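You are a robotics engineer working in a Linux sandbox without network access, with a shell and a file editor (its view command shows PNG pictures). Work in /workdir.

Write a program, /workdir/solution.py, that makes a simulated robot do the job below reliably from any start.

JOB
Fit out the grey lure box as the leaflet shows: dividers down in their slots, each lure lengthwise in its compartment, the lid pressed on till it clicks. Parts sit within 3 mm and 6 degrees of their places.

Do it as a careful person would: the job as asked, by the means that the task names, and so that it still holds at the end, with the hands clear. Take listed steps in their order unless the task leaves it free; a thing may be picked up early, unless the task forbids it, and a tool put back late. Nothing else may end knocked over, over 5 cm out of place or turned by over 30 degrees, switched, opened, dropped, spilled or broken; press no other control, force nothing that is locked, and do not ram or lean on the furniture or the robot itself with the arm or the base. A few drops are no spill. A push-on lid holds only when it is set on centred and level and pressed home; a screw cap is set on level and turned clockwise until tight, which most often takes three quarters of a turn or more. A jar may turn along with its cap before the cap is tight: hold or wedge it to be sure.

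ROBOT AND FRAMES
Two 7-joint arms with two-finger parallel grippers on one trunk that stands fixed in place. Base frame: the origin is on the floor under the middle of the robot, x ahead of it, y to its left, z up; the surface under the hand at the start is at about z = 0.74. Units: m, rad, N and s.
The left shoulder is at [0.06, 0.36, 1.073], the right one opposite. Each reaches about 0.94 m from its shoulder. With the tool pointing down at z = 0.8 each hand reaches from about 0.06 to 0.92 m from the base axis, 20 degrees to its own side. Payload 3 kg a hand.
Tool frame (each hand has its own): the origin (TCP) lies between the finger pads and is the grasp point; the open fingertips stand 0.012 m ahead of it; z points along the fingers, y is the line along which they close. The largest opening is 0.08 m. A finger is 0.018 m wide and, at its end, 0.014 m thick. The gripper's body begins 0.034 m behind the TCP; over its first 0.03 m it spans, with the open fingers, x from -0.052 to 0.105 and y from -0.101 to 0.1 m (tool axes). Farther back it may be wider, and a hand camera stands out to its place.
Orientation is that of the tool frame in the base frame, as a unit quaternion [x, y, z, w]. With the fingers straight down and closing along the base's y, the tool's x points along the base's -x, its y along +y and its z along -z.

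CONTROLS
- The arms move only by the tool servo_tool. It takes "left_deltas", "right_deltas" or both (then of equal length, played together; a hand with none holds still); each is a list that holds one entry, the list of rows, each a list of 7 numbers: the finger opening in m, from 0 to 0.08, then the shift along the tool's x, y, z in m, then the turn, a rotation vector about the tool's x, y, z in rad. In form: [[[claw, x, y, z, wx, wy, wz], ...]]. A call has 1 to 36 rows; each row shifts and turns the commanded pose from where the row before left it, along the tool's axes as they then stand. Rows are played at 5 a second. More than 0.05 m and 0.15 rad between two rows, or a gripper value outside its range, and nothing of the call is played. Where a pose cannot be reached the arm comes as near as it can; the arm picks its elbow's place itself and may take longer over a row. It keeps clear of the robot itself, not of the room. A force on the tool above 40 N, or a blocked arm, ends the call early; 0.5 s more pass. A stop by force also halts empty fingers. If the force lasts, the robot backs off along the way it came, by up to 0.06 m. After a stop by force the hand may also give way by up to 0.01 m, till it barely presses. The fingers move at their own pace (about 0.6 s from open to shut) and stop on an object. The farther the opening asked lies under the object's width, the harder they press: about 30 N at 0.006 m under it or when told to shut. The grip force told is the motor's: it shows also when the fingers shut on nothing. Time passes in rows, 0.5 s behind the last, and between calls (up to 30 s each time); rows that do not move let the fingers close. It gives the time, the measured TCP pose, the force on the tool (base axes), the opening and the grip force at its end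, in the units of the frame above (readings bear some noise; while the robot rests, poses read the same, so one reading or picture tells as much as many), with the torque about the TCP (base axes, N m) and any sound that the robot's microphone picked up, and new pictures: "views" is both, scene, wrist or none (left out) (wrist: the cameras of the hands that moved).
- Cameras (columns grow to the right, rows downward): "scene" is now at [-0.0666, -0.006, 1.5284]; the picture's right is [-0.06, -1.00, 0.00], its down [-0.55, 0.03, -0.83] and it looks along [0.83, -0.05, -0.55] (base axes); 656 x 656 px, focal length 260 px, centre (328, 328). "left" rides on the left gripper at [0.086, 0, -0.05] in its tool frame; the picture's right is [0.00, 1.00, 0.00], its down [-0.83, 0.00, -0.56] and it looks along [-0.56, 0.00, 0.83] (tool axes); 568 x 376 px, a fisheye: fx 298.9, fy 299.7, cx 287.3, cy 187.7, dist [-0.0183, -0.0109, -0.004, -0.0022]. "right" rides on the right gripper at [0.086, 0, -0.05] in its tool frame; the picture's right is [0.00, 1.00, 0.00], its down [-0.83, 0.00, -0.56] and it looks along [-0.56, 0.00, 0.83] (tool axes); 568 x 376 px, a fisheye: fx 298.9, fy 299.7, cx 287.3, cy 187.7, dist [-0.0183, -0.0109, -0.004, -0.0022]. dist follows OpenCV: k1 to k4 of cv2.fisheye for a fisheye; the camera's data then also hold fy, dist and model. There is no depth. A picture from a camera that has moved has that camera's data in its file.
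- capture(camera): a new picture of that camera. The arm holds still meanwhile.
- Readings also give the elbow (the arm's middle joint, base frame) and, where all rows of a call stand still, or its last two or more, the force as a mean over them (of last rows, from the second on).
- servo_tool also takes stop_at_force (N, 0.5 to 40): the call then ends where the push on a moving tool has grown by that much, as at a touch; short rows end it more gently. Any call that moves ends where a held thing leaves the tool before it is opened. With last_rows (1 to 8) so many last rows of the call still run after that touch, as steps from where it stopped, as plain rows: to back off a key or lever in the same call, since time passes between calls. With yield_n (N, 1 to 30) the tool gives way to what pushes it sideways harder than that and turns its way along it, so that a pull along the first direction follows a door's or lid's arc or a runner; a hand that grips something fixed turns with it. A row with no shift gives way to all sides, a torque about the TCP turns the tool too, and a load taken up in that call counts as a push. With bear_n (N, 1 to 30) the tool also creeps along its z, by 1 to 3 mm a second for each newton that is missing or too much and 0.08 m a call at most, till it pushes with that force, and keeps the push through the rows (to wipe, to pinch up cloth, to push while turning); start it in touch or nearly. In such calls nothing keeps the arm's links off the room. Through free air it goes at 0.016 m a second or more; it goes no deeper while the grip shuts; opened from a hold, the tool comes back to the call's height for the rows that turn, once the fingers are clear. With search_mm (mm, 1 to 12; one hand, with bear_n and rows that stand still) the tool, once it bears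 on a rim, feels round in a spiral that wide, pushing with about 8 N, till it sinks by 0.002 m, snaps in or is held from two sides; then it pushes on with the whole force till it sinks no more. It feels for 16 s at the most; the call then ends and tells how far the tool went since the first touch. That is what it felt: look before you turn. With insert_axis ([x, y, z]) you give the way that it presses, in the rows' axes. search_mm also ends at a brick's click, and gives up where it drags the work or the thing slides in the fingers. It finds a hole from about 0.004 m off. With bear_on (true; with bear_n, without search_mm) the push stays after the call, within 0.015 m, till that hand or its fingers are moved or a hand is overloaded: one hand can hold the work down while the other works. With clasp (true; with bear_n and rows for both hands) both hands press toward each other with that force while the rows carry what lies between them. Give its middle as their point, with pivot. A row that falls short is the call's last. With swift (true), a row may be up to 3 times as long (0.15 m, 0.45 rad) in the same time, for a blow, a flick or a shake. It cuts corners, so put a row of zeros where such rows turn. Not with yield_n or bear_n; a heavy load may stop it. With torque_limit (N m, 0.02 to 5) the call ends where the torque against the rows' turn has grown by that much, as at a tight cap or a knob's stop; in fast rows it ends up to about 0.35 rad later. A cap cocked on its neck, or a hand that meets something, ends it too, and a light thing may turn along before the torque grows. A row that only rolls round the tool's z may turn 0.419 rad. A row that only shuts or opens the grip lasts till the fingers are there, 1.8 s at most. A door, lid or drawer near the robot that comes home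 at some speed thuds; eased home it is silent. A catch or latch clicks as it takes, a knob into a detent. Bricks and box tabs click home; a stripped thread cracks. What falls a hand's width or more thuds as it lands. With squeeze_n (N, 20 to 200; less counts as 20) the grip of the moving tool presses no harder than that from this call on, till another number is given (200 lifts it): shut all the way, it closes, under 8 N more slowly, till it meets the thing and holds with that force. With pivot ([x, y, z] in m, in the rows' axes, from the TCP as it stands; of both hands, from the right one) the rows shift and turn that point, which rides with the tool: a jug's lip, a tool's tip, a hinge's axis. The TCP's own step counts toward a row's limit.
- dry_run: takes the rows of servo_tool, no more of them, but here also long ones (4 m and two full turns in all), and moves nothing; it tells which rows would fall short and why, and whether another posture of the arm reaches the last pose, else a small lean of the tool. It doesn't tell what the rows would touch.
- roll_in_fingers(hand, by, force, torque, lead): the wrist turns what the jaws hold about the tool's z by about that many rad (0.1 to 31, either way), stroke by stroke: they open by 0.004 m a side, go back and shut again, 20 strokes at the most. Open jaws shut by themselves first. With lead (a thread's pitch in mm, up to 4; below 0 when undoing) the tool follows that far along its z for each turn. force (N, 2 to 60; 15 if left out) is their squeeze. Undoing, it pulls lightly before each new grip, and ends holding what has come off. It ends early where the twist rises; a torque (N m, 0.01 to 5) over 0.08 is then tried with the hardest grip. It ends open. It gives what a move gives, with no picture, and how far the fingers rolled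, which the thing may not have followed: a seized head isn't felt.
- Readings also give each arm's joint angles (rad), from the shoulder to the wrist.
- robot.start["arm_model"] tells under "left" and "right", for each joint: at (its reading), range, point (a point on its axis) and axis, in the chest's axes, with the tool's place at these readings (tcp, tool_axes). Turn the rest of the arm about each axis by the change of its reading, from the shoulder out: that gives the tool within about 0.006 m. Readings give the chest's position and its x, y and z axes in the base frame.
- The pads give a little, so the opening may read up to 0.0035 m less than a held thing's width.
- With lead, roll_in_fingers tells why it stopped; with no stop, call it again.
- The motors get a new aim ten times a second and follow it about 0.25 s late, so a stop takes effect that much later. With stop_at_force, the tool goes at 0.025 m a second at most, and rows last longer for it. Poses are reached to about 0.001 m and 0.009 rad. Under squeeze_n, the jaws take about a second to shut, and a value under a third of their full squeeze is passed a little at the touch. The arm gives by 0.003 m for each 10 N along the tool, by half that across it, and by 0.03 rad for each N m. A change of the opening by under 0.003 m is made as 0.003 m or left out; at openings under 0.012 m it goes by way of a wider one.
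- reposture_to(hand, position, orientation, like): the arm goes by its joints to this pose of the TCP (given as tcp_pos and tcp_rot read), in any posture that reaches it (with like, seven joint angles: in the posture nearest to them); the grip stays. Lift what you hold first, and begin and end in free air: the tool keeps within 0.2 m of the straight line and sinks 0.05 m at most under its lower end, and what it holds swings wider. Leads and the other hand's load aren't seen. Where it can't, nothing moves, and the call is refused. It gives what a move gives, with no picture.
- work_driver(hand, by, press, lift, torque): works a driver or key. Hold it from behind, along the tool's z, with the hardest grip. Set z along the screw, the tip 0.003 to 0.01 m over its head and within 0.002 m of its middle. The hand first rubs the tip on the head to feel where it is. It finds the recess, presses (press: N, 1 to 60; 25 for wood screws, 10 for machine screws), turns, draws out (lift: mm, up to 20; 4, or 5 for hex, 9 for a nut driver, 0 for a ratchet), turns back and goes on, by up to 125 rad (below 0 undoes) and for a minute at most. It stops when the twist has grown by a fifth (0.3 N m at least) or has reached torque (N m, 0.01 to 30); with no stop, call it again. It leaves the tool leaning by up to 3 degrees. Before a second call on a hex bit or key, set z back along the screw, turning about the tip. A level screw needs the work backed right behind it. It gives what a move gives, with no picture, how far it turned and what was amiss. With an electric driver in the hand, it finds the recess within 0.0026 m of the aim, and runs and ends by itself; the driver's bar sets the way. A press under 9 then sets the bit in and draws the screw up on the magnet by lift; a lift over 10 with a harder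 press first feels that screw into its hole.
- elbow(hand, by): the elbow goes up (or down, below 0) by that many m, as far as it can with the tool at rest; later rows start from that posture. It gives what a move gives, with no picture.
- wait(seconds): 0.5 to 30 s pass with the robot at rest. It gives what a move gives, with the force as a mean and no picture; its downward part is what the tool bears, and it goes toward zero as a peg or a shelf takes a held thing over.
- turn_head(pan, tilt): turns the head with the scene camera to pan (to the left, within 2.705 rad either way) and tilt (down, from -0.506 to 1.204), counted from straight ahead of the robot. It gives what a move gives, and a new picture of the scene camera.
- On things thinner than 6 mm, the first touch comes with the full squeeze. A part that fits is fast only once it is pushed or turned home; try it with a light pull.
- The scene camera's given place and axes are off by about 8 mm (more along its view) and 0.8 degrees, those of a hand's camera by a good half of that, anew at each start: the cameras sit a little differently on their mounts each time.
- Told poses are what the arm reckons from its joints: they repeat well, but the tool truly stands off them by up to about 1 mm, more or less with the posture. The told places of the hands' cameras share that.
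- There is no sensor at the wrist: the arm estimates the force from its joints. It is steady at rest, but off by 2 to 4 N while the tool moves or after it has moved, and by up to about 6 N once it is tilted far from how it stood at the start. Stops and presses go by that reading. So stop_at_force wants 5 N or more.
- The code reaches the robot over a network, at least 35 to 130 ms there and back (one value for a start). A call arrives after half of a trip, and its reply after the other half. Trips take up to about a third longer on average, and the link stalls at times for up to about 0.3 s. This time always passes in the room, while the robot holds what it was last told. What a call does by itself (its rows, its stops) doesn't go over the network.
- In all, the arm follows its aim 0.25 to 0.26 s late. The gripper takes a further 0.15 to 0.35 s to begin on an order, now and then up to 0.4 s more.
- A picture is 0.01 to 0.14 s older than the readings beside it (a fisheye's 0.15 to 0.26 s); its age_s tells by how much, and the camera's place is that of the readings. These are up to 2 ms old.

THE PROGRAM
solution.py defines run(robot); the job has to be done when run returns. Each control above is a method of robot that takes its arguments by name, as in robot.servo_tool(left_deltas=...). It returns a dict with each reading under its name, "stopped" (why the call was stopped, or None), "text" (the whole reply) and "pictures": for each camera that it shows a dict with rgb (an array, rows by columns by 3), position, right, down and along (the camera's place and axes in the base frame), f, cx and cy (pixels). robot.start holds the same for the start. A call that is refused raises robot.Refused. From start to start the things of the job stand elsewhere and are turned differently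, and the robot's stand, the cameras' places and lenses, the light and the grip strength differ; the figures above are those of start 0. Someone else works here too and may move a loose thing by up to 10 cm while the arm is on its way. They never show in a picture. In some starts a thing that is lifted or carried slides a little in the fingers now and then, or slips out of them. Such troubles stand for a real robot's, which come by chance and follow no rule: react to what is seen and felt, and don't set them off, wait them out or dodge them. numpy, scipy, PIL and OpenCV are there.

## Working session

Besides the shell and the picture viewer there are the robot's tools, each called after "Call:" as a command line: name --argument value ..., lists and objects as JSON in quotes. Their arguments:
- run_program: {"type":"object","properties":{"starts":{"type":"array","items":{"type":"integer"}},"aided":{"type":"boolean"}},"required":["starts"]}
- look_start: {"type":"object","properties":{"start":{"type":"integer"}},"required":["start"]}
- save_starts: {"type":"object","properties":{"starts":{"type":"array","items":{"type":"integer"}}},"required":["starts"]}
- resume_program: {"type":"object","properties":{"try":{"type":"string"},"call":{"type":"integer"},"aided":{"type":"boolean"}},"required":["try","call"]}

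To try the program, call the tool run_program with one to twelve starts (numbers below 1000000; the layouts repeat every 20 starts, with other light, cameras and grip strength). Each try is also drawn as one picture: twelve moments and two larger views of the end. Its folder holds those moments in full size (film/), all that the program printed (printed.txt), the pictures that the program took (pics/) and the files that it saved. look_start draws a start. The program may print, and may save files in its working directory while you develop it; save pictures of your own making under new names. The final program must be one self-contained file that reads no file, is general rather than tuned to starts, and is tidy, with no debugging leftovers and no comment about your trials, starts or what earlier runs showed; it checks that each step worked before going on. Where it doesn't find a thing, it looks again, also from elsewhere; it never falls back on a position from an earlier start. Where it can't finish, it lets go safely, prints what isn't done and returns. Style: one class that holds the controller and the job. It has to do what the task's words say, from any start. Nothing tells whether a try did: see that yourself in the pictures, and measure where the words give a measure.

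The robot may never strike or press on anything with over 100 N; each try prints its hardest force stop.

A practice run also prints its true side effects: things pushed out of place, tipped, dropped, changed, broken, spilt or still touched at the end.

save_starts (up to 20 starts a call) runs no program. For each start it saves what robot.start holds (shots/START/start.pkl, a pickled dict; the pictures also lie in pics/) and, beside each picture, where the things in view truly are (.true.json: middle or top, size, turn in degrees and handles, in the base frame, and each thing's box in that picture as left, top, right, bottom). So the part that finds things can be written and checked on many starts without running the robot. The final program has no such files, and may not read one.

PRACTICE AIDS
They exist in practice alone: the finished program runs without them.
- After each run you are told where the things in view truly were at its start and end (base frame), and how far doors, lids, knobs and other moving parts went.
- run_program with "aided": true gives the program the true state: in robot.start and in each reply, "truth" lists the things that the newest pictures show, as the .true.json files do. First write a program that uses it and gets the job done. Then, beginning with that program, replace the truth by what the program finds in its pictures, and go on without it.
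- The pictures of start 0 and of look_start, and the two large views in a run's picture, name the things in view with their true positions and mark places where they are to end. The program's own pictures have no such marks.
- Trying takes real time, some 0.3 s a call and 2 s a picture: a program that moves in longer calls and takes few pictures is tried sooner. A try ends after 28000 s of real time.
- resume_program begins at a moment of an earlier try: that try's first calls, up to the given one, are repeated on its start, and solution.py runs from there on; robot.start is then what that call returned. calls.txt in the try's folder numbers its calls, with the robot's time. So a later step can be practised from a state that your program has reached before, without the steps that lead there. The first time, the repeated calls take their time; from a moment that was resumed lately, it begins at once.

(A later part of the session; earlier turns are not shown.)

```bash
cd /workdir && cat src/d_pic.py src/e_find.py
```

```text
    # ------------------------------------------------------------------ pictures

    def told_mount(self, hand):
        """The camera's place and rotation vector in the tool frame, as the robot tells them."""
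        picture, pose = self.reading["pictures"][hand], self.pose(hand)
        axes = self.axes(pose).T @ np.array([picture[key] for key in ("right", "down", "along")]).T
        return np.r_[self.to_tool(pose, picture["position"]), Rotation.from_matrix(axes).as_rotvec()]

    def look(self):
        """Takes a picture with the working hand, which must be at rest."""
        picture = self.robot.capture(camera=self.hand)["pictures"][self.hand]
        rgb = cv2.GaussianBlur(np.asarray(picture["rgb"], np.float32), (0, 0), 0.6)
        view = SimpleNamespace(hand=self.hand, lens=picture, pose=self.pose(), gap=self.gap(),
                               rgb=rgb * self.balance.get(self.hand, np.float32(1)), maps={})
        view.open = self.open_field(view)
        return view

    def open_field(self, view):
        """The mask of the pixels that neither the lens's edge nor a finger hides."""
        rows, columns = view.rgb.shape[:2]
        mask = np.zeros((rows, columns), np.float32)
        cv2.circle(mask, (int(view.lens["cx"]), int(view.lens["cy"])), int(view.lens["f"]), 1, -1)
        mask[:3] = mask[-8:] = mask[:, :3] = mask[:, -3:] = 0
        pad = self.grid([-10, 10], [0, 17], [-7, 10])
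        shank = np.r_[self.grid([-10, 10], [9, 17], [-6]), self.grid([-12, 12], [25, 40], [-34])]
        for side in (1, -1):
            for block in (pad, shank):
                points = (block * MM + [0, view.gap / 2, 0]) * [1, side, 1]
                pixels = self.project(view, self.from_tool(view.pose, points))
                cv2.fillConvexPoly(mask, cv2.convexHull(np.rint(pixels).astype(np.int32)), 0)
        return mask

    def to_camera(self, view, points, mount=None):
        mount = self.mount[view.hand] if mount is None else mount
        return (self.to_tool(view.pose, points) - mount[:3]) @ cv2.Rodrigues(mount[3:])[0]

    def project(self, view, points, mount=None):
        """The pixels at which the fisheye shows points of the base frame."""
        seen, lens = self.to_camera(view, points, mount), view.lens
        radius = np.maximum(np.hypot(seen[..., 0], seen[..., 1]), 1e-9)
        angle = np.minimum(np.arctan2(radius, seen[..., 2]), 1.4)
        scale = angle * np.polyval([*lens["dist"][::-1], 1], angle ** 2) / radius
        return seen[..., :2] * scale[..., None] * [lens["f"], lens["fy"]] + [lens["cx"], lens["cy"]]

    @staticmethod
    def sample(image, pixels):
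        spots = np.ascontiguousarray(pixels.reshape(len(pixels), -1, 2), np.float32)
        values = cv2.remap(image, spots, None, cv2.INTER_LINEAR, borderMode=cv2.BORDER_REPLICATE)
        return values.reshape(pixels.shape[:-1] + image.shape[2:])

    def colour_map(self, view, name):
        """Per pixel: how much it is of a paint, how warm or how red an orange it is, or its blue."""
        if name not in view.maps:
            (red, green, blue), top = view.rgb.transpose(2, 0, 1), view.rgb.max(-1)
            hues = cv2.cvtColor(view.rgb, cv2.COLOR_RGB2HSV)[..., 0]
            if name == "warmth":
                result = (red - blue) / (red + blue + 10)
            elif name == "redness":
                result = (red - green) / (red + green + 10) * (np.abs(hues - 22) < 10)
            elif name == "rim":
                result = np.log(blue + 8)
            elif name == "black":
                usual = np.median(top[view.open > 0])
                warmth = np.clip(self.colour_map(view, "warmth"), 0, 0.15)
                colour = np.clip((top - view.rgb.min(-1)) / (top + 10) - 0.25, 0, 0.3)
                result = np.clip(np.log((usual + 8) / (top + 8)) - 4 * warmth - 4 * colour + 0.2, -0.5, 2)
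            else:
                hue, spread, least, full = self.PAINTS[name]
                off = self.wrap(hues - hue, 360)
                saturation = (top - view.rgb.min(-1)) / (top + 8)
                result = np.clip((saturation - least) / (full - least), 0, 1) * np.exp(-(off / spread) ** 4)
            view.maps[name] = result.astype(np.float32)
        return view.maps[name]

    def plan_view(self, view, frame, size, step):
        """A level grid of points about a frame, with their pixels and whether they are in sight."""
        xs, ys = (np.arange(-side / 2, side / 2, step) for side in size)
        points = self.place(frame, self.grid(xs, ys, [0])).reshape(len(xs), len(ys), 3)
        pixels = self.project(view, points)
        return points, pixels, self.sample(view.open, pixels) > 0.5

    # ------------------------------------------------------------------ fitting edges

    def cross_lines(self, view, points, ahead, outside):
        """The pixels of points on edges, and the edges' normals in the picture towards outside."""
        pixels = self.project(view, points)
        along = self.project(view, ahead) - pixels
        normals = along[:, ::-1] * [1, -1] / np.maximum(np.linalg.norm(along, axis=1), 1e-9)[:, None]
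        flip = np.sign(((self.project(view, outside) - pixels) * normals).sum(1))
        return pixels, normals * flip[:, None]

    def slopes(self, image, pixels, normals, reach, span):
        """The slope of an image across each edge, every quarter pixel, averaged along the edge."""
        offsets = np.arange(-reach - 3, reach + 3.01, 0.25)[:, None, None]
        sweep = np.linspace(-span, span, 5)[:, None] * (normals[:, None, None, ::-1] * [1, -1])
        spots = pixels[:, None, None] + offsets * normals[:, None, None] + sweep
        return 4 * gaussian_filter1d(self.sample(image, spots).mean(2), 2.5, axis=1, order=1)[:, 12:-12]

    def strongest(self, view, score, least, points, pixels, normals, in_sight=None):
        """Picks the best peak across each edge and keeps the edges that have a clear one."""
        best = np.clip(score.argmax(1), 1, score.shape[1] - 2)
        before, peak, after = (score[np.arange(len(best)), best + step] for step in (-1, 0, 1))
        fine = np.clip((before - after) / np.minimum(2 * (before - 2 * peak + after), -1e-9), -1, 1)
        offset = (best + fine - (score.shape[1] - 1) / 2) / 4
        if in_sight is None:
            in_sight = self.sample(view.open, pixels[None])[0] > 0.5
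        keep = in_sight & (peak > least) & (peak >= np.maximum(before, after))
        return SimpleNamespace(view=view, points=points[keep], normals=normals[keep],
                               pixels=(pixels + normals * offset[:, None])[keep], tried=in_sight.sum())

    def misfit(self, edges, points, mount=None):
        return ((self.project(edges.view, points, mount) - edges.pixels) * edges.normals).sum(1)

    @staticmethod
    def solve(misfit, guess, prior, spread, noise):
        """Robust least squares; a value with no spread stays at its prior."""
        spread = np.asarray(spread, float)
        free = spread > 0

        def values(steps):
            result = np.array(prior, float)
            result[free] += steps * spread[free]
            return result

        def cost(steps):
            errors = misfit(values(steps)) / noise
            return np.r_[np.sign(errors) * np.sqrt(np.log1p(errors ** 2)), steps]

        return values(least_squares(cost, (guess - prior)[free] / spread[free], max_nfev=12).x)

    # ------------------------------------------------------------------ cameras

    def finger_marks(self, gap):
        """Points on the dark pads' edges in the tool frame, with the ways along and across them."""
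        marks = ([((9, 10.2, z), (0, 0, 1), (0, 1, 0)) for z in (-2, 1, 4, 6)]
                 + [((9, y, 8.5), (0, 1, 0), (0, 0, 1)) for y in (4, 6, 8)]
                 + [((x, 10, -6.2), (1, 0, 0), (0, 0, -1)) for x in (-5, -1, 3, 6)])
        marks = np.array(marks) * MM
        marks[:, 0, 1] += gap / 2
        return np.r_[marks, marks * [1, -1, 1]].transpose(1, 0, 2)

    def finger_edges(self, view, reach):
        points, along, across = self.finger_marks(view.gap)
        pixels, normals = self.cross_lines(
            view, *(self.from_tool(view.pose, p) for p in (points, points + along, points + across)))
        score = self.slopes(view.rgb.mean(-1), pixels, normals, reach, 2)
        return self.strongest(view, score, 3, points, pixels, normals, np.ones(len(points), bool))

    def place_camera(self, view):
        """Finds where the camera sits from the open fingers, and its white balance from their grey."""
        points, _, across = self.finger_marks(view.gap)
        shifts = self.grid(*[np.arange(-14, 14.1) * MM] * 3)[:, None]
        shade = np.log(view.rgb.mean(-1) + 8)
        light, dark = (self.sample(shade, self.project(view, self.from_tool(view.pose, p - shifts)))
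                       for p in (points + across, points - across))
        contrast = np.sqrt(np.maximum(light - dark, 0)).sum(1)
        self.mount[view.hand][:3] += shifts[contrast.argmax(), 0]
        grey = self.grid([9 * MM], np.array([-1, 1]) * (view.gap / 2 + 12.7 * MM), np.arange(-3, 7) * MM)
        colour = self.sample(view.rgb, self.project(view, self.from_tool(view.pose, grey))[None])[0].mean(0)
        self.balance[view.hand] = colour.mean() / colour

    def refine_camera(self, views, box):
        """Fits the camera's mount to the fingers and to the level rim of the box."""
        hand = views[0].hand
        prior = np.r_[self.mount[hand], np.tile(box, len(views))]
        spread = np.r_[[5 * MM] * 3, [0.6 * DEG] * 3, [20 * MM, 20 * MM, 2 * MM, 5 * DEG] * len(views)]
        state = prior
        for reach in (8, 4, 2, 2):
            rims = [self.rim_edges(view, pose, reach) for view, pose in zip(views, state[6:].reshape(-1, 4))]
            fingers = [self.finger_edges(view, reach) for view in views]

            def misfit(values):
                return np.concatenate(
                    [self.misfit(edges, self.place(pose, edges.points), values[:6])
                     for edges, pose in zip(rims, values[6:].reshape(-1, 4))]
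                    + [self.misfit(edges, self.from_tool(edges.view.pose, edges.points), values[:6])
                       for edges in fingers])

            state = self.solve(misfit, state, prior, spread, reach / 5)
            self.mount[hand] = state[:6].copy()

    # ------------------------------------------------------------------ seeing the box

    def rim_edges(self, view, box, reach):
        """Finds the tops of the box's walls, which show as light bands."""
        lengthwise = self.grid([-self.RIM_X, -self.RIB_X, self.RIB_X, self.RIM_X],
                               np.outer([-1, 1], [12, 23, 46, 56, 69, 82, 95]).ravel() * MM, [0])
        ends = self.grid(np.add.outer([-44.5, 0, 44.5], [-12, -4, 4, 12]).ravel() * MM,
                         [-self.RIM_Y, self.RIM_Y], [0])
        points = np.r_[lengthwise, ends]
        across = np.repeat([[1, 0, 0], [0, 1, 0]], [len(lengthwise), len(ends)], axis=0)
        half = across * np.where(np.abs(points[:, :1]) == self.RIB_X, 1.25 * MM, 1.0 * MM)
        pixels, normals = self.cross_lines(
            view, *(self.place(box, p) for p in (points, points + half[:, [1, 0, 2]], points + half)))
        rise, fall = (side * self.slopes(self.colour_map(view, "rim"),
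                                         self.project(view, self.place(box, points - side * half)),
                                         normals, reach, 4) for side in (1, -1))
        score = rise + fall + 2 * np.sqrt(np.maximum(rise, 0) * np.maximum(fall, 0))
        in_sight = self.sample(view.open, pixels[None])[0] > 0.5
        in_sight[len(lengthwise):] &= in_sight[len(lengthwise):].sum() >= 8
        return self.strongest(view, score, 0.05, points, pixels, normals, in_sight)

    def fit_box(self, view, guess):
        """The box's pose near a guess, or None where the picture doesn't bear it out."""
        box = guess
        for reach in (14, 6, 3, 2):
            edges = self.rim_edges(view, box, reach)
            box = self.solve(lambda pose: self.misfit(edges, self.place(pose, edges.points)),
                             box, guess, [10 * MM, 10 * MM, 2 * MM, 5 * DEG], reach / 5)
        good = np.abs(self.misfit(edges, self.place(box, edges.points))) < 1
        ends = np.abs(edges.points[:, 1]) == self.RIM_Y
        return box if good[ends].sum() >= 4 and good.sum() > max(0.55 * edges.tried, 15) else None

    def shows_dividers(self, view):
        """Tells whether a divider shows in its slot: a sign that the box has not been moved."""
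        face = self.grid([-12, 0, 12], [0], [0, 5, 10]) * MM
        faces = np.array([self.place(self.slot_pose(slot), face) for slot in self.SLOTS])
        paint = self.sample(self.colour_map(view, "orange") * view.open, self.project(view, faces))
        return paint.mean(1).max() > 0.1

    def bright_patches(self, plan, points, size, ring, count):
        """The poses of rectangles that stand out most in a plan view from a ring so far round them."""
        step = np.linalg.norm(points[0, 1] - points[0, 0])
        half = int((np.hypot(*size[:2]) / 2 + 1.5 * ring[1]) / step)
        span = np.arange(-half, half + 1) * step
        window = self.grid(span, span, [0]).reshape(len(span), len(span), 3)
        turns, scores = np.arange(-90, 90, 4) * DEG, []
        for turn in turns:
            inner, gap, outer = (self.covers(np.array([0, 0, 0, turn]), size, window, margin)
                                 for margin in (0, *ring))
            kernel = inner / inner.sum() - (outer & ~gap) / (outer & ~gap).sum()
            scores.append(cv2.filter2D(np.float32(plan), -1, np.float32(kernel)))
        scores = np.array(scores)
        for _ in range(count):
            turn, row, column = np.unravel_index(scores.argmax(), scores.shape)
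            yield np.r_[points[row, column], turns[turn]]
            scores[:, np.linalg.norm(points - points[row, column], axis=-1) < size[0] / 3] = -np.inf

    def spot_box(self, view):
        """Searches a whole picture for a grey patch on the board that fits the box's rim."""
        frame = np.array([0.6, 0, self.RIM - self.BOX[2] / 2, 0])
        points, pixels, in_sight = self.plan_view(view, frame, (0.8, 1.2), 3 * MM)
        warmth = np.clip(self.sample(self.colour_map(view, "warmth"), pixels), 0, 0.1)
        grey = np.where(in_sight, -warmth, -0.05)
        for patch in self.bright_patches(grey, points, self.BOX, (12 * MM, 30 * MM), 3):
            for nudge in self.grid([0, -1, 1], [0, -1, 1], [0]) * 12 * MM:
                box = self.fit_box(view, self.at_height(self.RIM, patch + np.r_[nudge, 0]))
                if box is not None:
                    return box
        return None

    def spot_board(self, view):
        """The pose of the board's top: the rectangle that holds most of the colour round the box."""
        step, fits = 2 * MM, []
        for turn in np.arange(-12, 12.1) * DEG:
< truncated lines 256-258 >
...   warmth = self.sample(self.colour_map(view, "warmth"), pixels)
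            ring = self.covers(self.box, self.BOX, points, 0.03) & ~self.covers(self.box, self.BOX, points, 0.015)
            alike = np.abs(warmth / np.median(warmth[ring]) - 1) < 0.6
            score = cv2.blur(np.where(alike, 1.0, -1.0) * in_sight, np.rint(self.BOARD[1::-1] / step).astype(int),
                             borderType=cv2.BORDER_CONSTANT)
            fits.append((score.max(), np.r_[points.reshape(-1, 3)[score.argmax()], frame[3]]))
        return max(fits, key=lambda fit: fit[0])[1]

    # ------------------------------------------------------------------ seeing the loose parts

    def outline(self, view, part, pose):
        """Points of a part that lie on its outline in the picture, with their pixels and normals."""
        seen = self.to_camera(view, self.place(pose, part.points))
        flat = (seen[:, :2] / np.maximum(seen[:, 2:], 1e-3)).astype(np.float32)
        hull = cv2.convexHull(flat, returnPoints=False)[:, 0]
        hull = np.r_[hull, hull[0]]
        run = np.r_[0, np.cumsum(np.linalg.norm(np.diff(flat[hull], axis=0), axis=1))]
        marks = (np.arange(72) + 0.5) / 72 * run[-1]
        points, ahead = (np.stack([np.interp(at, run, axis) for axis in part.points[hull].T], 1)
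                         for at in (marks, marks + run[-1] / 500))
        shown = points[:, 2] > part.hidden
        points, ahead = points[shown], ahead[shown]
        return (points, *self.cross_lines(view, *(self.place(pose, p) for p in (points, ahead, points * 1.1))))

    def contrast(self, view, part, pose, width):
        """How much more of the part's paint lies just inside its outline than just outside."""
        _, pixels, normals = self.outline(view, part, pose)
        in_sight = self.sample(view.open, pixels[None])[0] > 0.5
        steps = np.array([-1, -0.5, 0.5, 1])[:, None, None] * width
        paint = self.sample(self.colour_map(view, part.paint), pixels + steps * normals)
        return np.clip(paint[:2].mean(0) - paint[2:].mean(0), -0.3, 0.8)[in_sight].sum() / max(in_sight.sum(), 24)

    def fit_part(self, view, part, guess, spread=LEVEL_FIT):
        """Fits a part's outline near a guess; gives the pose and the share of the outline that fits."""
        pose = guess
        for reach in (10, 6, 3, 3):
            points, pixels, normals = self.outline(view, part, pose)
            score = -self.slopes(self.colour_map(view, part.paint), pixels, normals, reach, 1)
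            edges = self.strongest(view, score, 0.05, points, pixels, normals)
            pose = self.solve(lambda value: self.misfit(edges, self.place(value, edges.points)),
                              pose, guess, spread, reach / 4)
        errors = self.misfit(edges, self.place(pose, edges.points))
        return pose, np.exp(-(errors / 1.5) ** 2).sum() / max(edges.tried, 24)

    def spot_parts(self, view, part, ground, size, field):
        """The poses of all such parts on a level rectangle and in a mask of pixels, surest first."""
        step = 1.5 * MM
        points, pixels, _ = self.plan_view(view, ground + [0, 0, part.middle, 0], size, step)
        mask = self.sample(self.colour_map(view, part.paint) * field, pixels) > 0.5
        mask = cv2.morphologyEx(mask.astype(np.uint8), cv2.MORPH_CLOSE, np.ones((3, 3), np.uint8))
        count, labels, stats, _ = cv2.connectedComponentsWithStats(mask)
        found = []
        for label in range(1, count):
            if not 0.25 * np.prod(part.size[:2]) < stats[label, cv2.CC_STAT_AREA] * step ** 2 < 0.004:
                continue
            middle = points[labels == label].mean(0)
            guesses = [np.r_[middle, turn] for turn in np.arange(-90, 90, 12) * DEG]
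            guess = max(guesses, key=lambda pose: self.contrast(view, part, pose, 5))
            pose, share = max((self.fit_part(view, part, guess + [0, 0, 0, turn]) for turn in (0, np.pi)),
                              key=lambda fit: fit[1])
            contrast = self.contrast(view, part, pose, 4)
            if share > part.least_share and contrast > 0.3 and share + contrast > part.least_score:
                found.append((share + contrast, pose))
        return [pose for _, pose in sorted(found, key=lambda fit: -fit[0])]

    def loose_parts(self, view, name):
        """The poses of the parts of that name which are seen on the board round the box."""
        part = self.parts[name]
        edges = self.grid(*(np.linspace(-half, half, 9) for half in self.BOX[:2] / 2),
                          [0, -self.BOX[2]])
        box = np.rint(self.project(view, self.place(self.box, edges))).astype(np.int32)
        field = cv2.fillConvexPoly(view.open.copy(), cv2.convexHull(box), 0)
        found = self.spot_parts(view, part, self.board, self.BOARD[:2] + 0.04, field)
        if name == "lid":
            found = [pose for pose in found if self.covers(self.board, self.BOARD, pose[:3], -0.02)]
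        if name == "lid" and self.lid_out and not found:
            found = self.fallen_lid(view)
        if name == "black" and "lid" in self.seen:
            found = [pose for pose in found
                     if not self.covers(self.seen["lid"], self.HANDLE, pose[:3], 0.01)]
        if name in self.LURES:
            found = [self.fit_part(view, part, pose + [0, 0, self.LID[2], 0])[0]
                     if self.on_lid(pose) else pose for pose in found]
        return found

    def fallen_lid(self, view):
        """The pose, if any, that fits the handle of a lid which lies or leans on the box."""
        part = self.parts["lid"]
        frame = np.r_[self.box[:2], self.RIM + part.middle / 2, 0]
        points, pixels, in_sight = self.plan_view(view, frame, (0.36, 0.56), 2 * MM)
        dark = np.clip(self.sample(self.colour_map(view, "black"), pixels), 0.3, 1.2)
        patches = self.bright_patches(np.where(in_sight, dark, 0.7), points, self.HANDLE,
                                      (5 * MM, 11 * MM), 12)
        pose, share = max((self.fit_part(view, part, patch, self.FREE_FIT) for patch in patches),
                          key=lambda fit: fit[1])
        return [pose] if share > 0.72 else []

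    def stray_divider(self, view):
        """The pose and size, seen from above, of a divider that is neither racked nor in its slot.

        Its longer side lies along x, and the rounded corners of its foot at -y.
        """
        field = view.open.copy()
        for pose in self.racked + [*map(self.slot_pose, self.filled)]:
            corners = self.corners(self.DIVIDER + np.array([18, 6, 4]) * MM)
            pixels = self.project(view, self.place(pose, corners))
            cv2.fillConvexPoly(field, cv2.convexHull(np.rint(pixels).astype(np.int32)), 0)
        step, level = 0.5 * MM, self.board + [0, 0, self.DIVIDER[1], 0]
        points, pixels, _ = self.plan_view(view, level, self.BOARD[:2] + 0.04, step)
        wooden = sum(self.covers(place, self.RACK_PLACE, points, 0.015) for place in self.rack) > 0
        mask = self.sample(self.colour_map(view, "redness") * field, pixels) > 0.15 + 0.07 * wooden
        mask = cv2.morphologyEx(mask.astype(np.uint8), cv2.MORPH_OPEN, np.ones((5, 5), np.uint8))
        _, labels, stats, _ = cv2.connectedComponentsWithStats(mask)
        areas = np.r_[0, stats[1:, cv2.CC_STAT_AREA]] * step ** 2
        if areas.max() < 100 * MM ** 2:
            return None
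        patch = points[labels == areas.argmax()]
        middle, size, turn = cv2.minAreaRect((patch[:, :2] / MM).astype(np.float32))
        pose = np.r_[np.array(middle) * MM, level[2], (turn + 90 * (size[0] < size[1])) * DEG]
        x, y = self.local(pose, patch)[:, :2].T
        sharpness = [sum((side * x + end * y).max() for side in (1, -1)) for end in (1, -1)]
        pose[3] += np.pi * np.argmax(sharpness)
        return pose, np.sort(size)[::-1] * MM

    def packed_lure(self, view, name):
        """The pose of a lure in its compartment, or None if it isn't there."""
        part, goal = self.parts[name], self.goal_of(name)
        if name == "black":
            return self.packed_black_lure(view, part, goal)
        floor = goal - [0, 0, part.middle, 0]
        found = self.spot_parts(view, part, floor, (part.size[0] + 0.03, 0.05), view.open)
        return found[0] if found else None

    def is_belly_up(self, view, name, pose):
        """Tells whether a lure shows its pale belly on top."""
        size = self.parts[name].size
        top = self.grid(np.linspace(-0.1, 0.2, 7) * size[0], np.arange(-3, 4) * MM, [size[2] / 2])
        pixels = self.project(view, self.place(pose, top))[None]
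        colour = np.median(self.sample(view.rgb, pixels)[0], axis=0)
        return colour.min() > 0.7 * max(colour.max(), np.median(view.rgb))

    def packed_black_lure(self, view, part, goal):
        """It hardly shows among the shadows, so it is found by its eye and then by any edges."""
        points, pixels, _ = self.plan_view(view, goal + [0, 0, self.CRANKBAIT_EYE[2], 0], (0.064, 0.036), 0.5 * MM)
        paint = cv2.GaussianBlur(self.sample(self.colour_map(view, "eye") * view.rgb[..., 1], pixels), (0, 0), 3)
        if paint.max() < 15:
            return None
        eye = points.reshape(-1, 3)[paint.argmax()]
        heading = goal[3] + np.pi * (self.local(goal, eye)[0] < 0)
        poses = [np.r_[self.place(np.r_[eye, yaw], -self.CRANKBAIT_EYE), yaw]
                 for yaw in heading + np.arange(-30, 31, 2) * DEG]
        shifts = self.grid(np.arange(-1.5, 1.6, 0.5), np.arange(-2, 6.1, 0.5), [0]) * MM
        return self.trace_part(view, part, poses, shifts)

    def trace_part(self, view, part, poses, shifts):
        """Of these poses and shifts, the pose whose outline follows light or dark edges best."""
        shade = np.log(view.rgb.max(-1) + 8)
        slope = np.dstack([cv2.Sobel(shade, cv2.CV_32F, *order) / 8 for order in ((1, 0), (0, 1))])
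        fits = []
        for pose in poses:
            points, _, normals = self.outline(view, part, pose)
            slopes = self.sample(slope, self.project(view, self.place(pose, points + shifts[:, None])))
            across, along = (np.abs((slopes * way).sum(-1)) for way in (normals, normals[:, ::-1] * [1, -1]))
            score = np.tanh(np.maximum(across - along, 0) / 0.05).mean(1)
            fits.append((score.max(), np.r_[self.place(pose, shifts[score.argmax()]), pose[3]]))
        return max(fits, key=lambda fit: fit[0])[1]

    def divider_foot(self, view, depth):
        """The middle of the held divider's lower edge in the tool frame, from its rounded corner."""
        xs, ys = np.arange(-10, 10, 0.1) * MM, np.arange(-4, 4.1, 0.2) * MM
        corner = self.grid(xs + self.DIVIDER_CORNER, ys, [depth]).reshape(len(xs), len(ys), 3)
        colour = self.sample(view.rgb, self.project(view, self.from_tool(view.pose, corner)))
        paint = np.maximum(colour[..., 0] - colour[..., 2], 0)
        end = gaussian_filter1d(paint.max(1), 5, order=1).argmin()
        across = (paint[max(end - 40, 0):end + 1] ** 2).sum(0)
        return np.array([xs[end], across @ ys / max(across.sum(), 1e-6), depth])

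    # ------------------------------------------------------------------ looking for things

    def look_at(self, spot, height, back, pitch=0.0):
        """Takes a picture from so high over a spot and so far towards the robot."""
        pose = np.array([0, 0, 0, 0, pitch, 0])
        pose[:3] = spot[:3] + [-back, 0, height] - self.from_tool(pose, self.mount[self.hand][:3])
        self.go(self.within_reach(pose))
        return self.look()

    def look_into_box(self, spot):
        """Looks steeply down at a spot in the box, and notes where the box is."""
        view = self.look_at(self.at_height(self.RIM, spot), 0.12, 0.03, 12 * DEG)
        self.see_box(view)
        return view

    def see_box(self, view):
        box = self.fit_box(view, self.at_height(self.RIM, self.box))
        if box is None:
            raise RuntimeError("the box is not where it was last seen")
        self.box = box

    def find_box(self):
        """Finds the box from high up; gives that picture. On first use it calibrates the camera."""
        self.opening[self.hand] = 0.08
        spots = [] if self.box is None else [self.box[:2]]
        for spot in spots + [(0.48, 0.05), (0.58, -0.1), (0.58, 0.2), (0.4, -0.15), (0.4, 0.25)]:
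            view = self.look_at(np.r_[spot, self.RIM], 0.29, 0.15)
            fresh = self.hand not in self.balance
            if fresh:
                self.place_camera(view)
                view = self.look()
            box = self.spot_box(view)
            if box is not None:
                break
        else:
            raise RuntimeError("the box is not in sight")
        self.box = box
        if self.hand not in self.calibrated:
            views = [self.look_at(box, 0.15, 0.07, 12 * DEG), self.look_at(box, 0.13, 0.14, -12 * DEG),
                     self.look_at(box, 0.29, 0.14)]
            self.refine_camera(views, box)
            self.calibrated.add(self.hand)
            view = views[-1]
            self.see_box(view)
        return view

    def note_parts(self, view, spot, radius):
        """Notes where a picture shows the lid and the loose lures, so far round a spot."""
        for name in ["lid", *self.LURES]:
            for pose in self.loose_parts(view, name)[:1]:
                if np.linalg.norm((pose - spot)[:2]) < radius:
                    self.seen[name] = pose

    def look_closely(self, name):
        """Looks steeply down at the place where a loose part was last seen; gives its pose or None."""
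        aside = 0.06 if name == "divider" else 0
        for _ in range(3):
            spot = self.seen[name]
            self.use(spot)
            view = self.look_at(spot + [0, aside * self.SIDE[self.hand], 0, 0], 0.17, 0.06, 8 * DEG)
            self.note_parts(view, spot, 0.18)
            found = self.loose_parts(view, name)
            if not found:
                return None
            self.seen[name] = min(found, key=lambda pose: np.linalg.norm((pose - spot)[:2]))
            if np.linalg.norm((self.seen[name] - spot)[:2]) < 0.05:
                return self.seen[name]
        return None

    def find(self, name):
        """Looks for a loose part where it was last seen, then from higher up all over the board.

        A part that is nowhere on the board is next looked for at the box.
        """
        if name in self.seen and self.look_closely(name) is not None:
            return self.seen[name]
        for spot in self.place(self.board, self.grid([0, 0.1], [0, -0.22, 0.22], [0])):
            self.use(spot)
            for pose in self.loose_parts(self.look_at(spot, 0.28, 0.12), name)[:2]:
                self.seen[name] = pose
                if self.look_closely(name) is not None:
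                    return self.seen[name]
        self.seen[name] = self.box.copy()
        raise RuntimeError(f"no loose {name} is in sight")
```

```bash
cd /workdir && cat src/f_hand.py src/f_stray.py
```

```text
    # ------------------------------------------------------------------ handling parts

    def grasp_pose(self, part, pose):
        """The hand's pose that grips a part across its length."""
        return np.r_[self.place(pose, part.grip), self.easy_yaw(pose[3]), 0, 0]

    def pick_up(self, name, pose):
        """Steers the hand over a part and grips it; gives the part's pose as it was last seen."""
        part = self.parts[name]
        self.opening[self.hand] = part.opening
        grasp = self.grasp_pose(part, pose)
        for _ in range(4):
            if not self.clears_leaflet(grasp):
                raise RuntimeError(f"the {name} lies too near the leaflet")
            self.go(self.at_height(max(grasp[2] + 0.05, self.CLEAR), grasp))
            view = self.look()
            fit, share = self.fit_part(view, part, pose)
            if share > 0.3 and self.contrast(view, part, fit, 4) > 0.25:
                pose = fit
            elif np.linalg.norm((pose - self.unconfirmed)[:2]) > 10 * MM:
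                # A part that is found there again has not gone: it lies propped up, seen end on.
                self.unconfirmed = pose
                raise RuntimeError(f"the {name} does not show where it was last seen")
            grasp = self.grasp_pose(part, pose)
            off = np.abs(grasp - view.pose)
            if np.hypot(*off[:2]) < 3 * MM and off[3] < 3 * DEG:
                break
        else:
            raise RuntimeError(f"the hand does not get over the {name}")
        if name == "divider":
            self.move(grasp, 15 * MM, stop_at_force=8)
        else:
            self.touch_down(grasp, 1 * MM)
        if self.pose()[2] > grasp[2] + part.higher:
            raise RuntimeError(f"the fingers met something on their way to the {name}")
        pose[2] += (self.pose()[2] - grasp[2]) * (name != "divider")
        self.unconfirmed = np.zeros(4)
        self.set_fingers(0)
        self.taken_from[self.hand] = self.pose()
        if not part.gaps[0] < self.gap() < part.gaps[1]:
            raise RuntimeError(f"the fingers missed the {name}")
        return pose

    def seat_in_hand(self, view, part, expected, slides=(0,)):
        """Fits a held part, which may have slid so far along the fingers' x.

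        Its seat is its middle in the tool frame and its yaw against the hand's.
        """
        fits = []
        for slide in slides:
            guess = self.from_tool(view.pose, expected[:3] + [slide, 0, 0])
            pose, share = self.fit_part(view, part, np.r_[guess, view.pose[3] + expected[3]])
            fits.append((share + self.contrast(view, part, pose, 4) - 6 * abs(slide), pose))
        pose = max(fits, key=lambda fit: fit[0])[1]
        return np.r_[self.to_tool(view.pose, pose[:3]), expected[3]]

    def carry(self, name, goal):
        """Moves a held part; if it gets lost, it is next looked for under the hand."""
        stop = self.move(goal)
        if not self.holding():
            self.seen[name] = np.r_[self.pose()[:2], self.seen[name][2:]]
            raise RuntimeError(f"the {name} left the fingers")
        if stop:
            raise RuntimeError(stop)

    def release(self):
        self.set_fingers(self.gap() + 12 * MM)

    def withdraw(self):
        """Sets whatever a hand holds down where it was taken, and parks both hands."""
        for hand in (self.OTHER[self.hand], self.hand):
            self.hand = hand
            if self.holding() and hand in self.taken_from:
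                place = self.taken_from[hand]
                if np.linalg.norm((self.pose() - place)[:3]) > 5 * MM:
                    height = max(self.pose()[2], place[2] + 0.05)
                    for pose in (self.pose(), place, place):
                        self.move(self.at_height(height, pose))
                    self.lower(place[2], 8)
                self.release()
            self.park()

    def way_to_compartment(self, name, yaw):
        """Poses to carry a lure through so that it passes over no other lure's compartment."""
        x, y = np.array(self.LURES[name][1]) * MM
        near, far, end = -0.09, 0.11, (self.BOX[1] + self.parts[name].size[0]) / 2 + 0.01

        def over(*spot):
            place = self.place(self.box, [*spot, 0])
            return self.within_reach(np.r_[place[:2], self.CLEAR, yaw, 0, 0])

        def cost(way):
            spots = self.local(self.box, np.array([self.pose(), *way])[:, :3])
            points = np.linspace(spots[:-1], spots[1:], 30)
            over_box = self.covers(np.zeros(4), self.BOX + [0.02, 2 * end - 0.01 - self.BOX[1], 0],
                                   points).mean(0)
            at_edge = (points[..., 0] < near + 0.02).mean(0)
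            lengths = np.linalg.norm(np.diff(spots, axis=0), axis=1)
            return lengths @ (1 + 50 * over_box + 3 * at_edge) + 0.01 * len(way)

        entry = over(far, y) if x > 0 else over(near, y) if y == 0 else over(x, np.sign(y) * end)
        corners = [over(side, way * end) for side in (near, far) for way in (1, -1)]
        ways = [[entry]] + [[one, entry] for one in corners]
        ways += [[one, other, entry] for one in corners for other in corners]
        return [*min(ways, key=cost), over(x, y)]

    # ------------------------------------------------------------------ pushing lures about

    def stroke(self, start, way, lowest, highest, turn=0.0, lean=0.0):
        """Presses the shut fingertips on a thing and slides it, unless they touch above a height.

        Gives the hand's height at the touch, or None if they reach the lowest without one.
        """
        over = np.r_[start[:2], self.CLEAR, self.box[3] - turn / 2, lean, 0]
        over[:2] -= (self.axes(over) @ [0, 0, self.FINGERTIP])[:2]
        self.opening[self.hand] = 0.0
        self.go(self.at_height(self.CLEAR + 0.02, over))
        touched = self.move(over, 15 * MM, stop_at_force=8) or self.lower(lowest, 5, 3 * MM)
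        height = self.pose()[2]
        if touched and height < highest:
            self.move(self.pose() - [0, 0, 1.2 * MM, 0, 0, 0])
            self.move(self.pose() + np.r_[way, turn, 0, 0], 3 * MM, stop_at_force=15)
        self.rise(self.CLEAR + 0.02)
        return height if touched else None

    def drag(self, name, pose, goal):
        """Slides a lure in the box to a pose.

        Gives how much higher than a lure on its side it felt, or None if it lay not there.
        """
        way = (goal - pose)[:3] * [1, 1, 0]
        start = pose[:3] + way * min(0.5, 5 * MM / max(np.linalg.norm(way), 1e-6))
        turn = self.wrap(goal[3] - pose[3], np.pi)
        end = self.place(np.r_[goal[:2], start[2], turn], start - pose[:3])
        top = goal[2] + self.parts[name].size[2] / 2 + self.FINGERTIP
        height = self.stroke(start, end - start, top - 6 * MM, top + 8 * MM, turn)
        if height is not None and height >= top + 8 * MM:
            self.sweep(name)
            return None
        return height and height - top

    def roll_over(self, name, side):
        """Tips an upright lure to one side of its compartment, from the wall at the other side.

        Level fingertips would only slide it, so they lean and bear on one edge of its back.
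        """
        goal = self.goal_of(name)
        wall, start, end = self.place(goal, np.array([[0, -10, 0], [4, -7, 0], [4, 10, -3]])
                                      * [MM, side * MM, MM])
        higher = self.drag(name, goal, np.r_[wall, goal[3]])
        if higher is not None and higher > self.ROLLED:
            top = goal[2] + self.parts[name].size[2] / 2 + self.FINGERTIP
            self.stroke(start, end - start, top, top + 8 * MM, lean=15 * DEG * side)

    def sweep(self, name):
        """Pushes in from both ends of a compartment whatever stands out over the rim."""
        goal = self.at_height(self.box[2] + 2.5 * MM, self.goal_of(name))
        for end in (-1, 1):
            contact = self.place(goal, [end * (self.parts[name].size[0] / 2 + 0.05), 0, 0])
            way = self.place(goal, [-end * 0.062, 0, 0]) - goal[:3]
            self.push(contact, way, 3 * MM)

    def push_pose(self, contact, way, opening):
        """Where a push begins: with the sides of both fingers, or with the back of shut ones."""
        ahead = way / np.linalg.norm(way)
        heading = np.arctan2(way[1], way[0])
        backs = opening == 0 and abs(ahead[1]) > abs(ahead[0])
        yaw = self.easy_yaw(heading + backs * np.pi / 2)
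        return np.r_[contact - ahead * (13 + 6 * backs) * MM + [0, 0, self.FINGERTIP], yaw, 0, 0]

    def push(self, contact, way, opening):
        """Pushes along a level way a thing that the fingertips will touch at a point."""
        ahead = np.r_[way / np.linalg.norm(way), 0, 0, 0]
        start = self.push_pose(contact, way, opening)
        self.opening[self.hand] = opening
        for height in (self.CLEAR + 0.02, self.CLEAR):
            self.go(self.at_height(height, start))
        if self.lower(start[2], 6, 15 * MM):
            raise RuntimeError("the fingers met something before a push")
        self.move(self.pose() + ahead * (np.linalg.norm(way) + 4 * MM), 5 * MM, stop_at_force=15)
        self.go(self.pose() - ahead * 3 * MM)
        self.rise(self.CLEAR + 0.02)

    def clears_leaflet(self, pose, margin=0.0):
        """Tells whether the gripper keeps off the leaflet, which leans back from behind the board."""
        body = self.from_tool(pose, self.grid([-0.052, 0.105], [-0.101, 0.101], [0]))
        return self.local(self.board, body)[:, 0].max() < self.BOARD[0] / 2 + 0.04 - margin

    def blocked(self, name, points, margin=0.0, fixtures=True):
        """Counts the points that lie over another loose part, or over the box or the rack."""
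        sizes = {other: part.size for other, part in self.parts.items()}
        if not self.on_lid(self.seen[name]):
            sizes["lid"] = self.LID
        things = [(pose, sizes[other]) for other, pose in self.seen.items()
                  if other not in (name, "divider")]
        if fixtures:
            things += [(self.box, self.BOX)] + [(pose, self.RACK_PLACE) for pose in self.rack]
        return sum(self.covers(pose, size, points, margin).sum() for pose, size in things)

    def has_room(self, name, pose, margin=0.0):
        """Tells whether a hand could grip a lure in that pose and take it to its compartment."""
        part = self.parts[name]
        grasp = self.grasp_pose(part, pose)
        tips, shanks = (
            self.from_tool(grasp, self.grid([-0.01, 0, 0.01], np.linspace(-half, half, 9), [0]))
            for half in part.opening / 2 + np.array([15, 27]) * MM)
        stretch = min(self.stretch(hand, grasp, self.goal_of(name)) for hand in self.SIDE)
        return (stretch < self.FULL_REACH - margin and self.clears_leaflet(grasp, margin)
                and not self.covers(self.box, self.BOX, shanks, margin).any()
                and not self.blocked(name, tips, margin))

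    def freeing_pushes(self, name, pose):
        """Pushes that bring a lure to where there is room for the hand, each with its cost."""
        part = self.parts[name]
        body = self.place(pose, part.points[::7] * 0.8)
        for ahead in np.array([[0, 1, 0], [0, -1, 0], [1, 0, 0], [-1, 0, 0]]):
            opening = part.size[0] / 4 * abs(ahead[1])
            contact = -ahead * part.size / 2 + [0, 0, 2 * MM - part.middle]
            heading = self.place(pose, ahead) - pose[:3]
            start = self.push_pose(self.place(pose, contact), heading, opening)
            fingers = self.grid([-0.011, 0, 0.011], np.linspace(-1, 1, 7) * (opening / 2 + 0.018), [0])
            if self.blocked(name, self.from_tool(start, fingers)) or not self.clears_leaflet(start):
                continue
            for length in np.arange(8, 140, 3) * MM:
                way = heading * length
                if (not self.covers(self.board, self.BOARD, pose[:3] + way, -0.015)
                        or self.blocked(name, body + way) > self.blocked(name, body)):
                    break
                for margin in (10 * MM, 4 * MM):
                    if self.has_room(name, pose + np.r_[way, 0], margin):
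                        # A lure that is pushed by its end swings round, so it goes in short pushes.
                        share = min(1, 0.04 / length) if ahead[0] else 1
                        yield (length * (1 + 2 * abs(ahead[0])) - 2 * margin,
                               self.place(pose, contact), way * share, opening)
                        break

    def make_room(self, name, pose):
        """Pushes a lure clear, or else the box a little away from it; tells whether it could."""
        self.use(pose)
        cost, *push = min(self.freeing_pushes(name, pose), key=lambda push: push[0], default=[np.inf])
        beyond = self.local(self.box, pose[:3])[:2]
        clearance = np.abs(beyond) - self.BOX[:2] / 2
        if cost > 0.1 and clearance.max() < 45 * MM:
            outward = np.eye(3)[clearance.argmax()] * np.sign(beyond[clearance.argmax()])
            length = min(50 * MM - clearance.max(), 30 * MM)
            way = self.box[:3] - self.place(self.box, outward * length)
            if np.linalg.norm(self.box[:3] + way - self.box_home[:3]) < 35 * MM:
                self.push(self.place(self.box, outward * self.BOX / 2 - [0, 0, 10 * MM]), way, 0.08)
                self.find_box()
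                return True
        if push:
            self.push(*push)
            self.seen[name] = pose + np.r_[push[1], 0]
        return bool(push)

    # ------------------------------------------------------------------ a divider that has fallen
    # It is first laid flat in a free place. From there one hand takes it by its edges and holds it
    # up, and the other takes it by its faces as it would from the rack.

    def find_stray(self):
        """Gives the pose and size of a fallen divider; None if none shows or it stands in the rack."""
        spot = self.at_height(self.board[2], self.seen["divider"])
        aside = 0.08 * np.sign(self.box[1] - self.BOX[1] / 2 - spot[1])
        for aside, height, back in ((aside, 0.24, 0.06), (0, 0.14, 0.02), (0, 0.14, 0.02)):
            self.use(spot)
            view = self.look_at(spot + [0, aside, 0, 0], height, back, 12 * DEG)
            self.note_parts(view, spot, 0.15)
            if self.is_racked_again(view):
                return None
            stray = self.stray_divider(view)
            if stray is not None:
                spot = self.seen["divider"] = stray[0]
        return stray

    def is_racked_again(self, view):
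        """Tells whether a divider stands in a place of the rack that was thought empty."""
        for pose in self.loose_parts(view, "divider"):
            now, before = (any(self.covers(place, [0.04, width], pose[:3]) for place in places)
                           for places, width in ((self.rack, 0.008), (self.racked, 0.04)))
            if now and not before:
                self.racked.insert(0, pose)
                return True
        return False

    def catches_fixtures(self, span):
        """Tells whether fingers that close over these points meet a wall or an upright divider."""
        walls = [(self.box + np.r_[self.place(self.box, [x, y, 0]) - self.box[:3], 0], size)
                 for side in (1, -1) for x, y, size in (
                     (side * self.RIM_X, 0, [3 * MM, self.BOX[1]]),
                     (side * self.RIB_X, 0, [3 * MM, self.BOX[1]]),
                     (0, side * self.RIM_Y, [self.BOX[0], 3 * MM]))]
        upright = [(pose, self.DIVIDER) for pose in self.racked + [*map(self.slot_pose, self.filled)]]
        return any(self.covers(pose, size, span).any() for pose, size in walls + upright)

    def edge_grip(self, pose, size):
        """The least hindered grip on a fallen divider: its hindrance, its pose and its width."""
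        corners = self.place(pose, self.corners(np.r_[size, 0]))
        grips = []
        for rank, yaw in enumerate(np.add.outer([pose[3], self.box[3]], [np.pi / 2, 0]).ravel()):
            middle = np.r_[pose[:2], self.board[2] + self.FINGERTIP, self.easy_yaw(yaw), 0, 0]
            breadth, width = np.ptp(self.to_tool(middle, corners)[:, :2], axis=0)
            span = self.grid(np.linspace(-0.01, 0.01, 9),
                             np.linspace(-1, 1, 41) * (width / 2 + 0.022), [0])
            for aside in np.linspace(-1, 1, 11) * (breadth / 2 + 4 * MM):
                grip = np.r_[self.from_tool(middle, [aside, 0, 0]), middle[3:]]
                points = self.from_tool(grip, span)
                hindrance = self.blocked("divider", points, fixtures=False) + abs(aside) / MM + rank
                grips.append((np.inf if self.catches_fixtures(points) else hindrance, grip, width))
        return min(grips, key=lambda grip: grip[0])

    def shift_stray(self, pose, size):
        """Slides a fallen divider under the shut fingertips to where it can be gripped."""
        lengths = np.outer([15, 25, 35], [1, -1]).ravel() * MM
        ways = self.grid([0], lengths, [0])
        if not self.covers(self.box, self.BOX, pose[:3]):
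            ways = np.r_[ways, self.grid(lengths, [0], [0])]
        ways = [way for way in self.place(self.box, ways) - self.box[:3]
                if not self.catches_fixtures(np.linspace(pose[:3], pose[:3] + way, 20))
                and self.edge_grip(pose + np.r_[way * 0.8, 0], size)[0] < np.inf]
        if not ways:
            raise RuntimeError("there is no room to grip the fallen divider")
        way = min(ways, key=np.linalg.norm)
        self.stroke(pose[:3] + way / 3, way, self.board[2] + self.FINGERTIP, np.inf)

    def free_place(self, start):
        """A place on the board where a hand can lay a divider down and grip it from any side."""
        span = np.linspace(-0.042, 0.042, 7)
        room = self.grid(span, span, [0])
        places = self.place(self.board, self.grid(np.arange(-0.1, 0.04, 0.01), np.arange(-0.33, 0.34, 0.01), [0]))
        places = [place for place in places if not self.blocked("divider", place + room)]
        if not places:
            raise RuntimeError("there is no free place for the fallen divider")
        return min(places, key=lambda place: min(self.stretch(hand, start, place) for hand in self.SIDE)
                   + 0.3 * np.linalg.norm(place[:2] - start[:2]))

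    def close_on_stray(self, pose, width):
        """Grips a fallen divider; fingers that close on the rack under it try again higher up."""
        on_rack = any(self.covers(place, self.RACK_PLACE, pose[:3], 0.02) for place in self.rack)
        widest = self.DIVIDER[0] if on_rack else width
        for level in (0, self.RACK_BASE, self.RACK_PLACE[2])[:1 + 2 * on_rack]:
            if level:
                self.set_fingers(width + 12 * MM)
                self.rise(self.board[2] + level + self.FINGERTIP + MM)
            self.set_fingers(0)
            self.taken_from[self.hand] = self.pose()
            if self.holding() and self.gap() < widest + 3 * MM:
                return
        raise RuntimeError("the fingers missed the fallen divider")

    def take_stray(self, pose, size):
        """Takes a fallen divider on; gives how far its foot lies ahead of the TCP once it is held."""
        if self.OTHER[self.hand] not in self.calibrated:
            self.change_to(self.OTHER[self.hand])
            return None
        place = self.free_place(pose)
        self.use(pose, place)
        hindrance, grip, width = self.edge_grip(pose, size)
        if hindrance == np.inf:
            self.shift_stray(pose, size)
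            return None
        self.opening[self.hand] = width + 12 * MM
        self.go(self.at_height(self.CLEAR + 0.02, grip))
        self.touch_down(grip, 0.5 * MM, self.RACK_PLACE[2])
        self.close_on_stray(pose, width)
        flat = np.abs(size - self.DIVIDER[[0, 2]]).max() < 2.5 * MM and self.pose()[2] < grip[2] + 2 * MM
        self.carry("divider", self.at_height(self.CLEAR + 0.025))
        if flat and np.allclose(grip[:2], pose[:2]) and abs(self.wrap(grip[3] - pose[3] - np.pi / 2)) < DEG:
            self.hand_over()
            return self.feel_depth()
        # Turned so far, a divider whose foot pointed the wrong way is next gripped the right way.
        down = np.r_[place[:2], self.board[2] + self.FINGERTIP + 2 * MM, -135 * DEG * self.SIDE[self.hand], 0, 0]
        self.carry("divider", self.at_height(self.pose()[2], down))
        self.move(down, 15 * MM, stop_at_force=5)
        self.release()
        self.seen["divider"] = np.r_[place, 0]
        self.rise(self.pose()[2] + 8 * MM)
        self.go(np.r_[self.from_tool(self.pose(), [0, 0.02, 0]), self.pose()[3:]])
        self.rise(self.CLEAR + 0.02)
        return None

    def hand_over(self):
        """Passes a divider, held by its edges with its foot to the camera, to the other hand's faces."""
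        giver, taker, side = self.hand, self.OTHER[self.hand], self.SIDE[self.hand]
        part = self.parts["divider"]
        offer = np.r_[self.place(self.box, [0, 0.1 * side, 0.12]), -90 * DEG * side, -75 * DEG, 0]
        self.carry("divider", np.r_[self.pose()[:2], offer[2:4], 0, 0])
        self.carry("divider", offer)
        middle = self.from_tool(self.pose(), [0, 0, self.FINGERTIP - 1 * MM])
        take = np.r_[middle, 0, 0, 37 * DEG * side]
        take[:3] = self.from_tool(take, [0, 0, -part.grip[2]])
        ahead = np.r_[self.from_tool(take, [0, 0, -0.06]), take[3:]]
        self.hand = taker
        self.opening[taker] = 26 * MM
        self.go(ahead - [0, 0.1 * side, 0, 0, 0, 0])
        for _ in range(2):
            self.go(ahead)
        if self.move(take, 10 * MM, stop_at_force=8):
            raise RuntimeError("the hands met in passing the divider")
        self.set_fingers(0)
        if not part.gaps[0] < self.gap() < part.gaps[1]:
            self.set_fingers(26 * MM)
            self.go(ahead)
            raise RuntimeError("the fingers missed the divider in the other hand")
        self.taken_from[taker] = self.grasp_pose(part, self.rack[0])
        self.hand = giver
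        self.release()
        self.go(np.r_[self.from_tool(offer, [0, 0, -0.08]), offer[3:]])
        self.go(np.r_[offer[0], offer[1] + 0.2 * side, offer[2] + 0.05, offer[3], 0, 0])
        self.park()
        self.hand = taker
        self.carry("divider", np.r_[take[:3], 0, 0, 0])

    def feel_depth(self):
        """Touches the held divider down on a wall of the box; gives how far ahead its foot lies."""
        wall = self.place(self.box, [-self.RIB_X, 0.07 * self.SIDE[self.hand], 0])
        self.carry("divider", np.r_[wall[:2], self.RIM + 0.04, self.box[3], 0, 0])
        if not self.lower(self.RIM + 15 * MM, 5, 1.5 * MM):
            raise RuntimeError("the divider's foot did not touch the box")
        return self.pose()[2] - self.RIM
```

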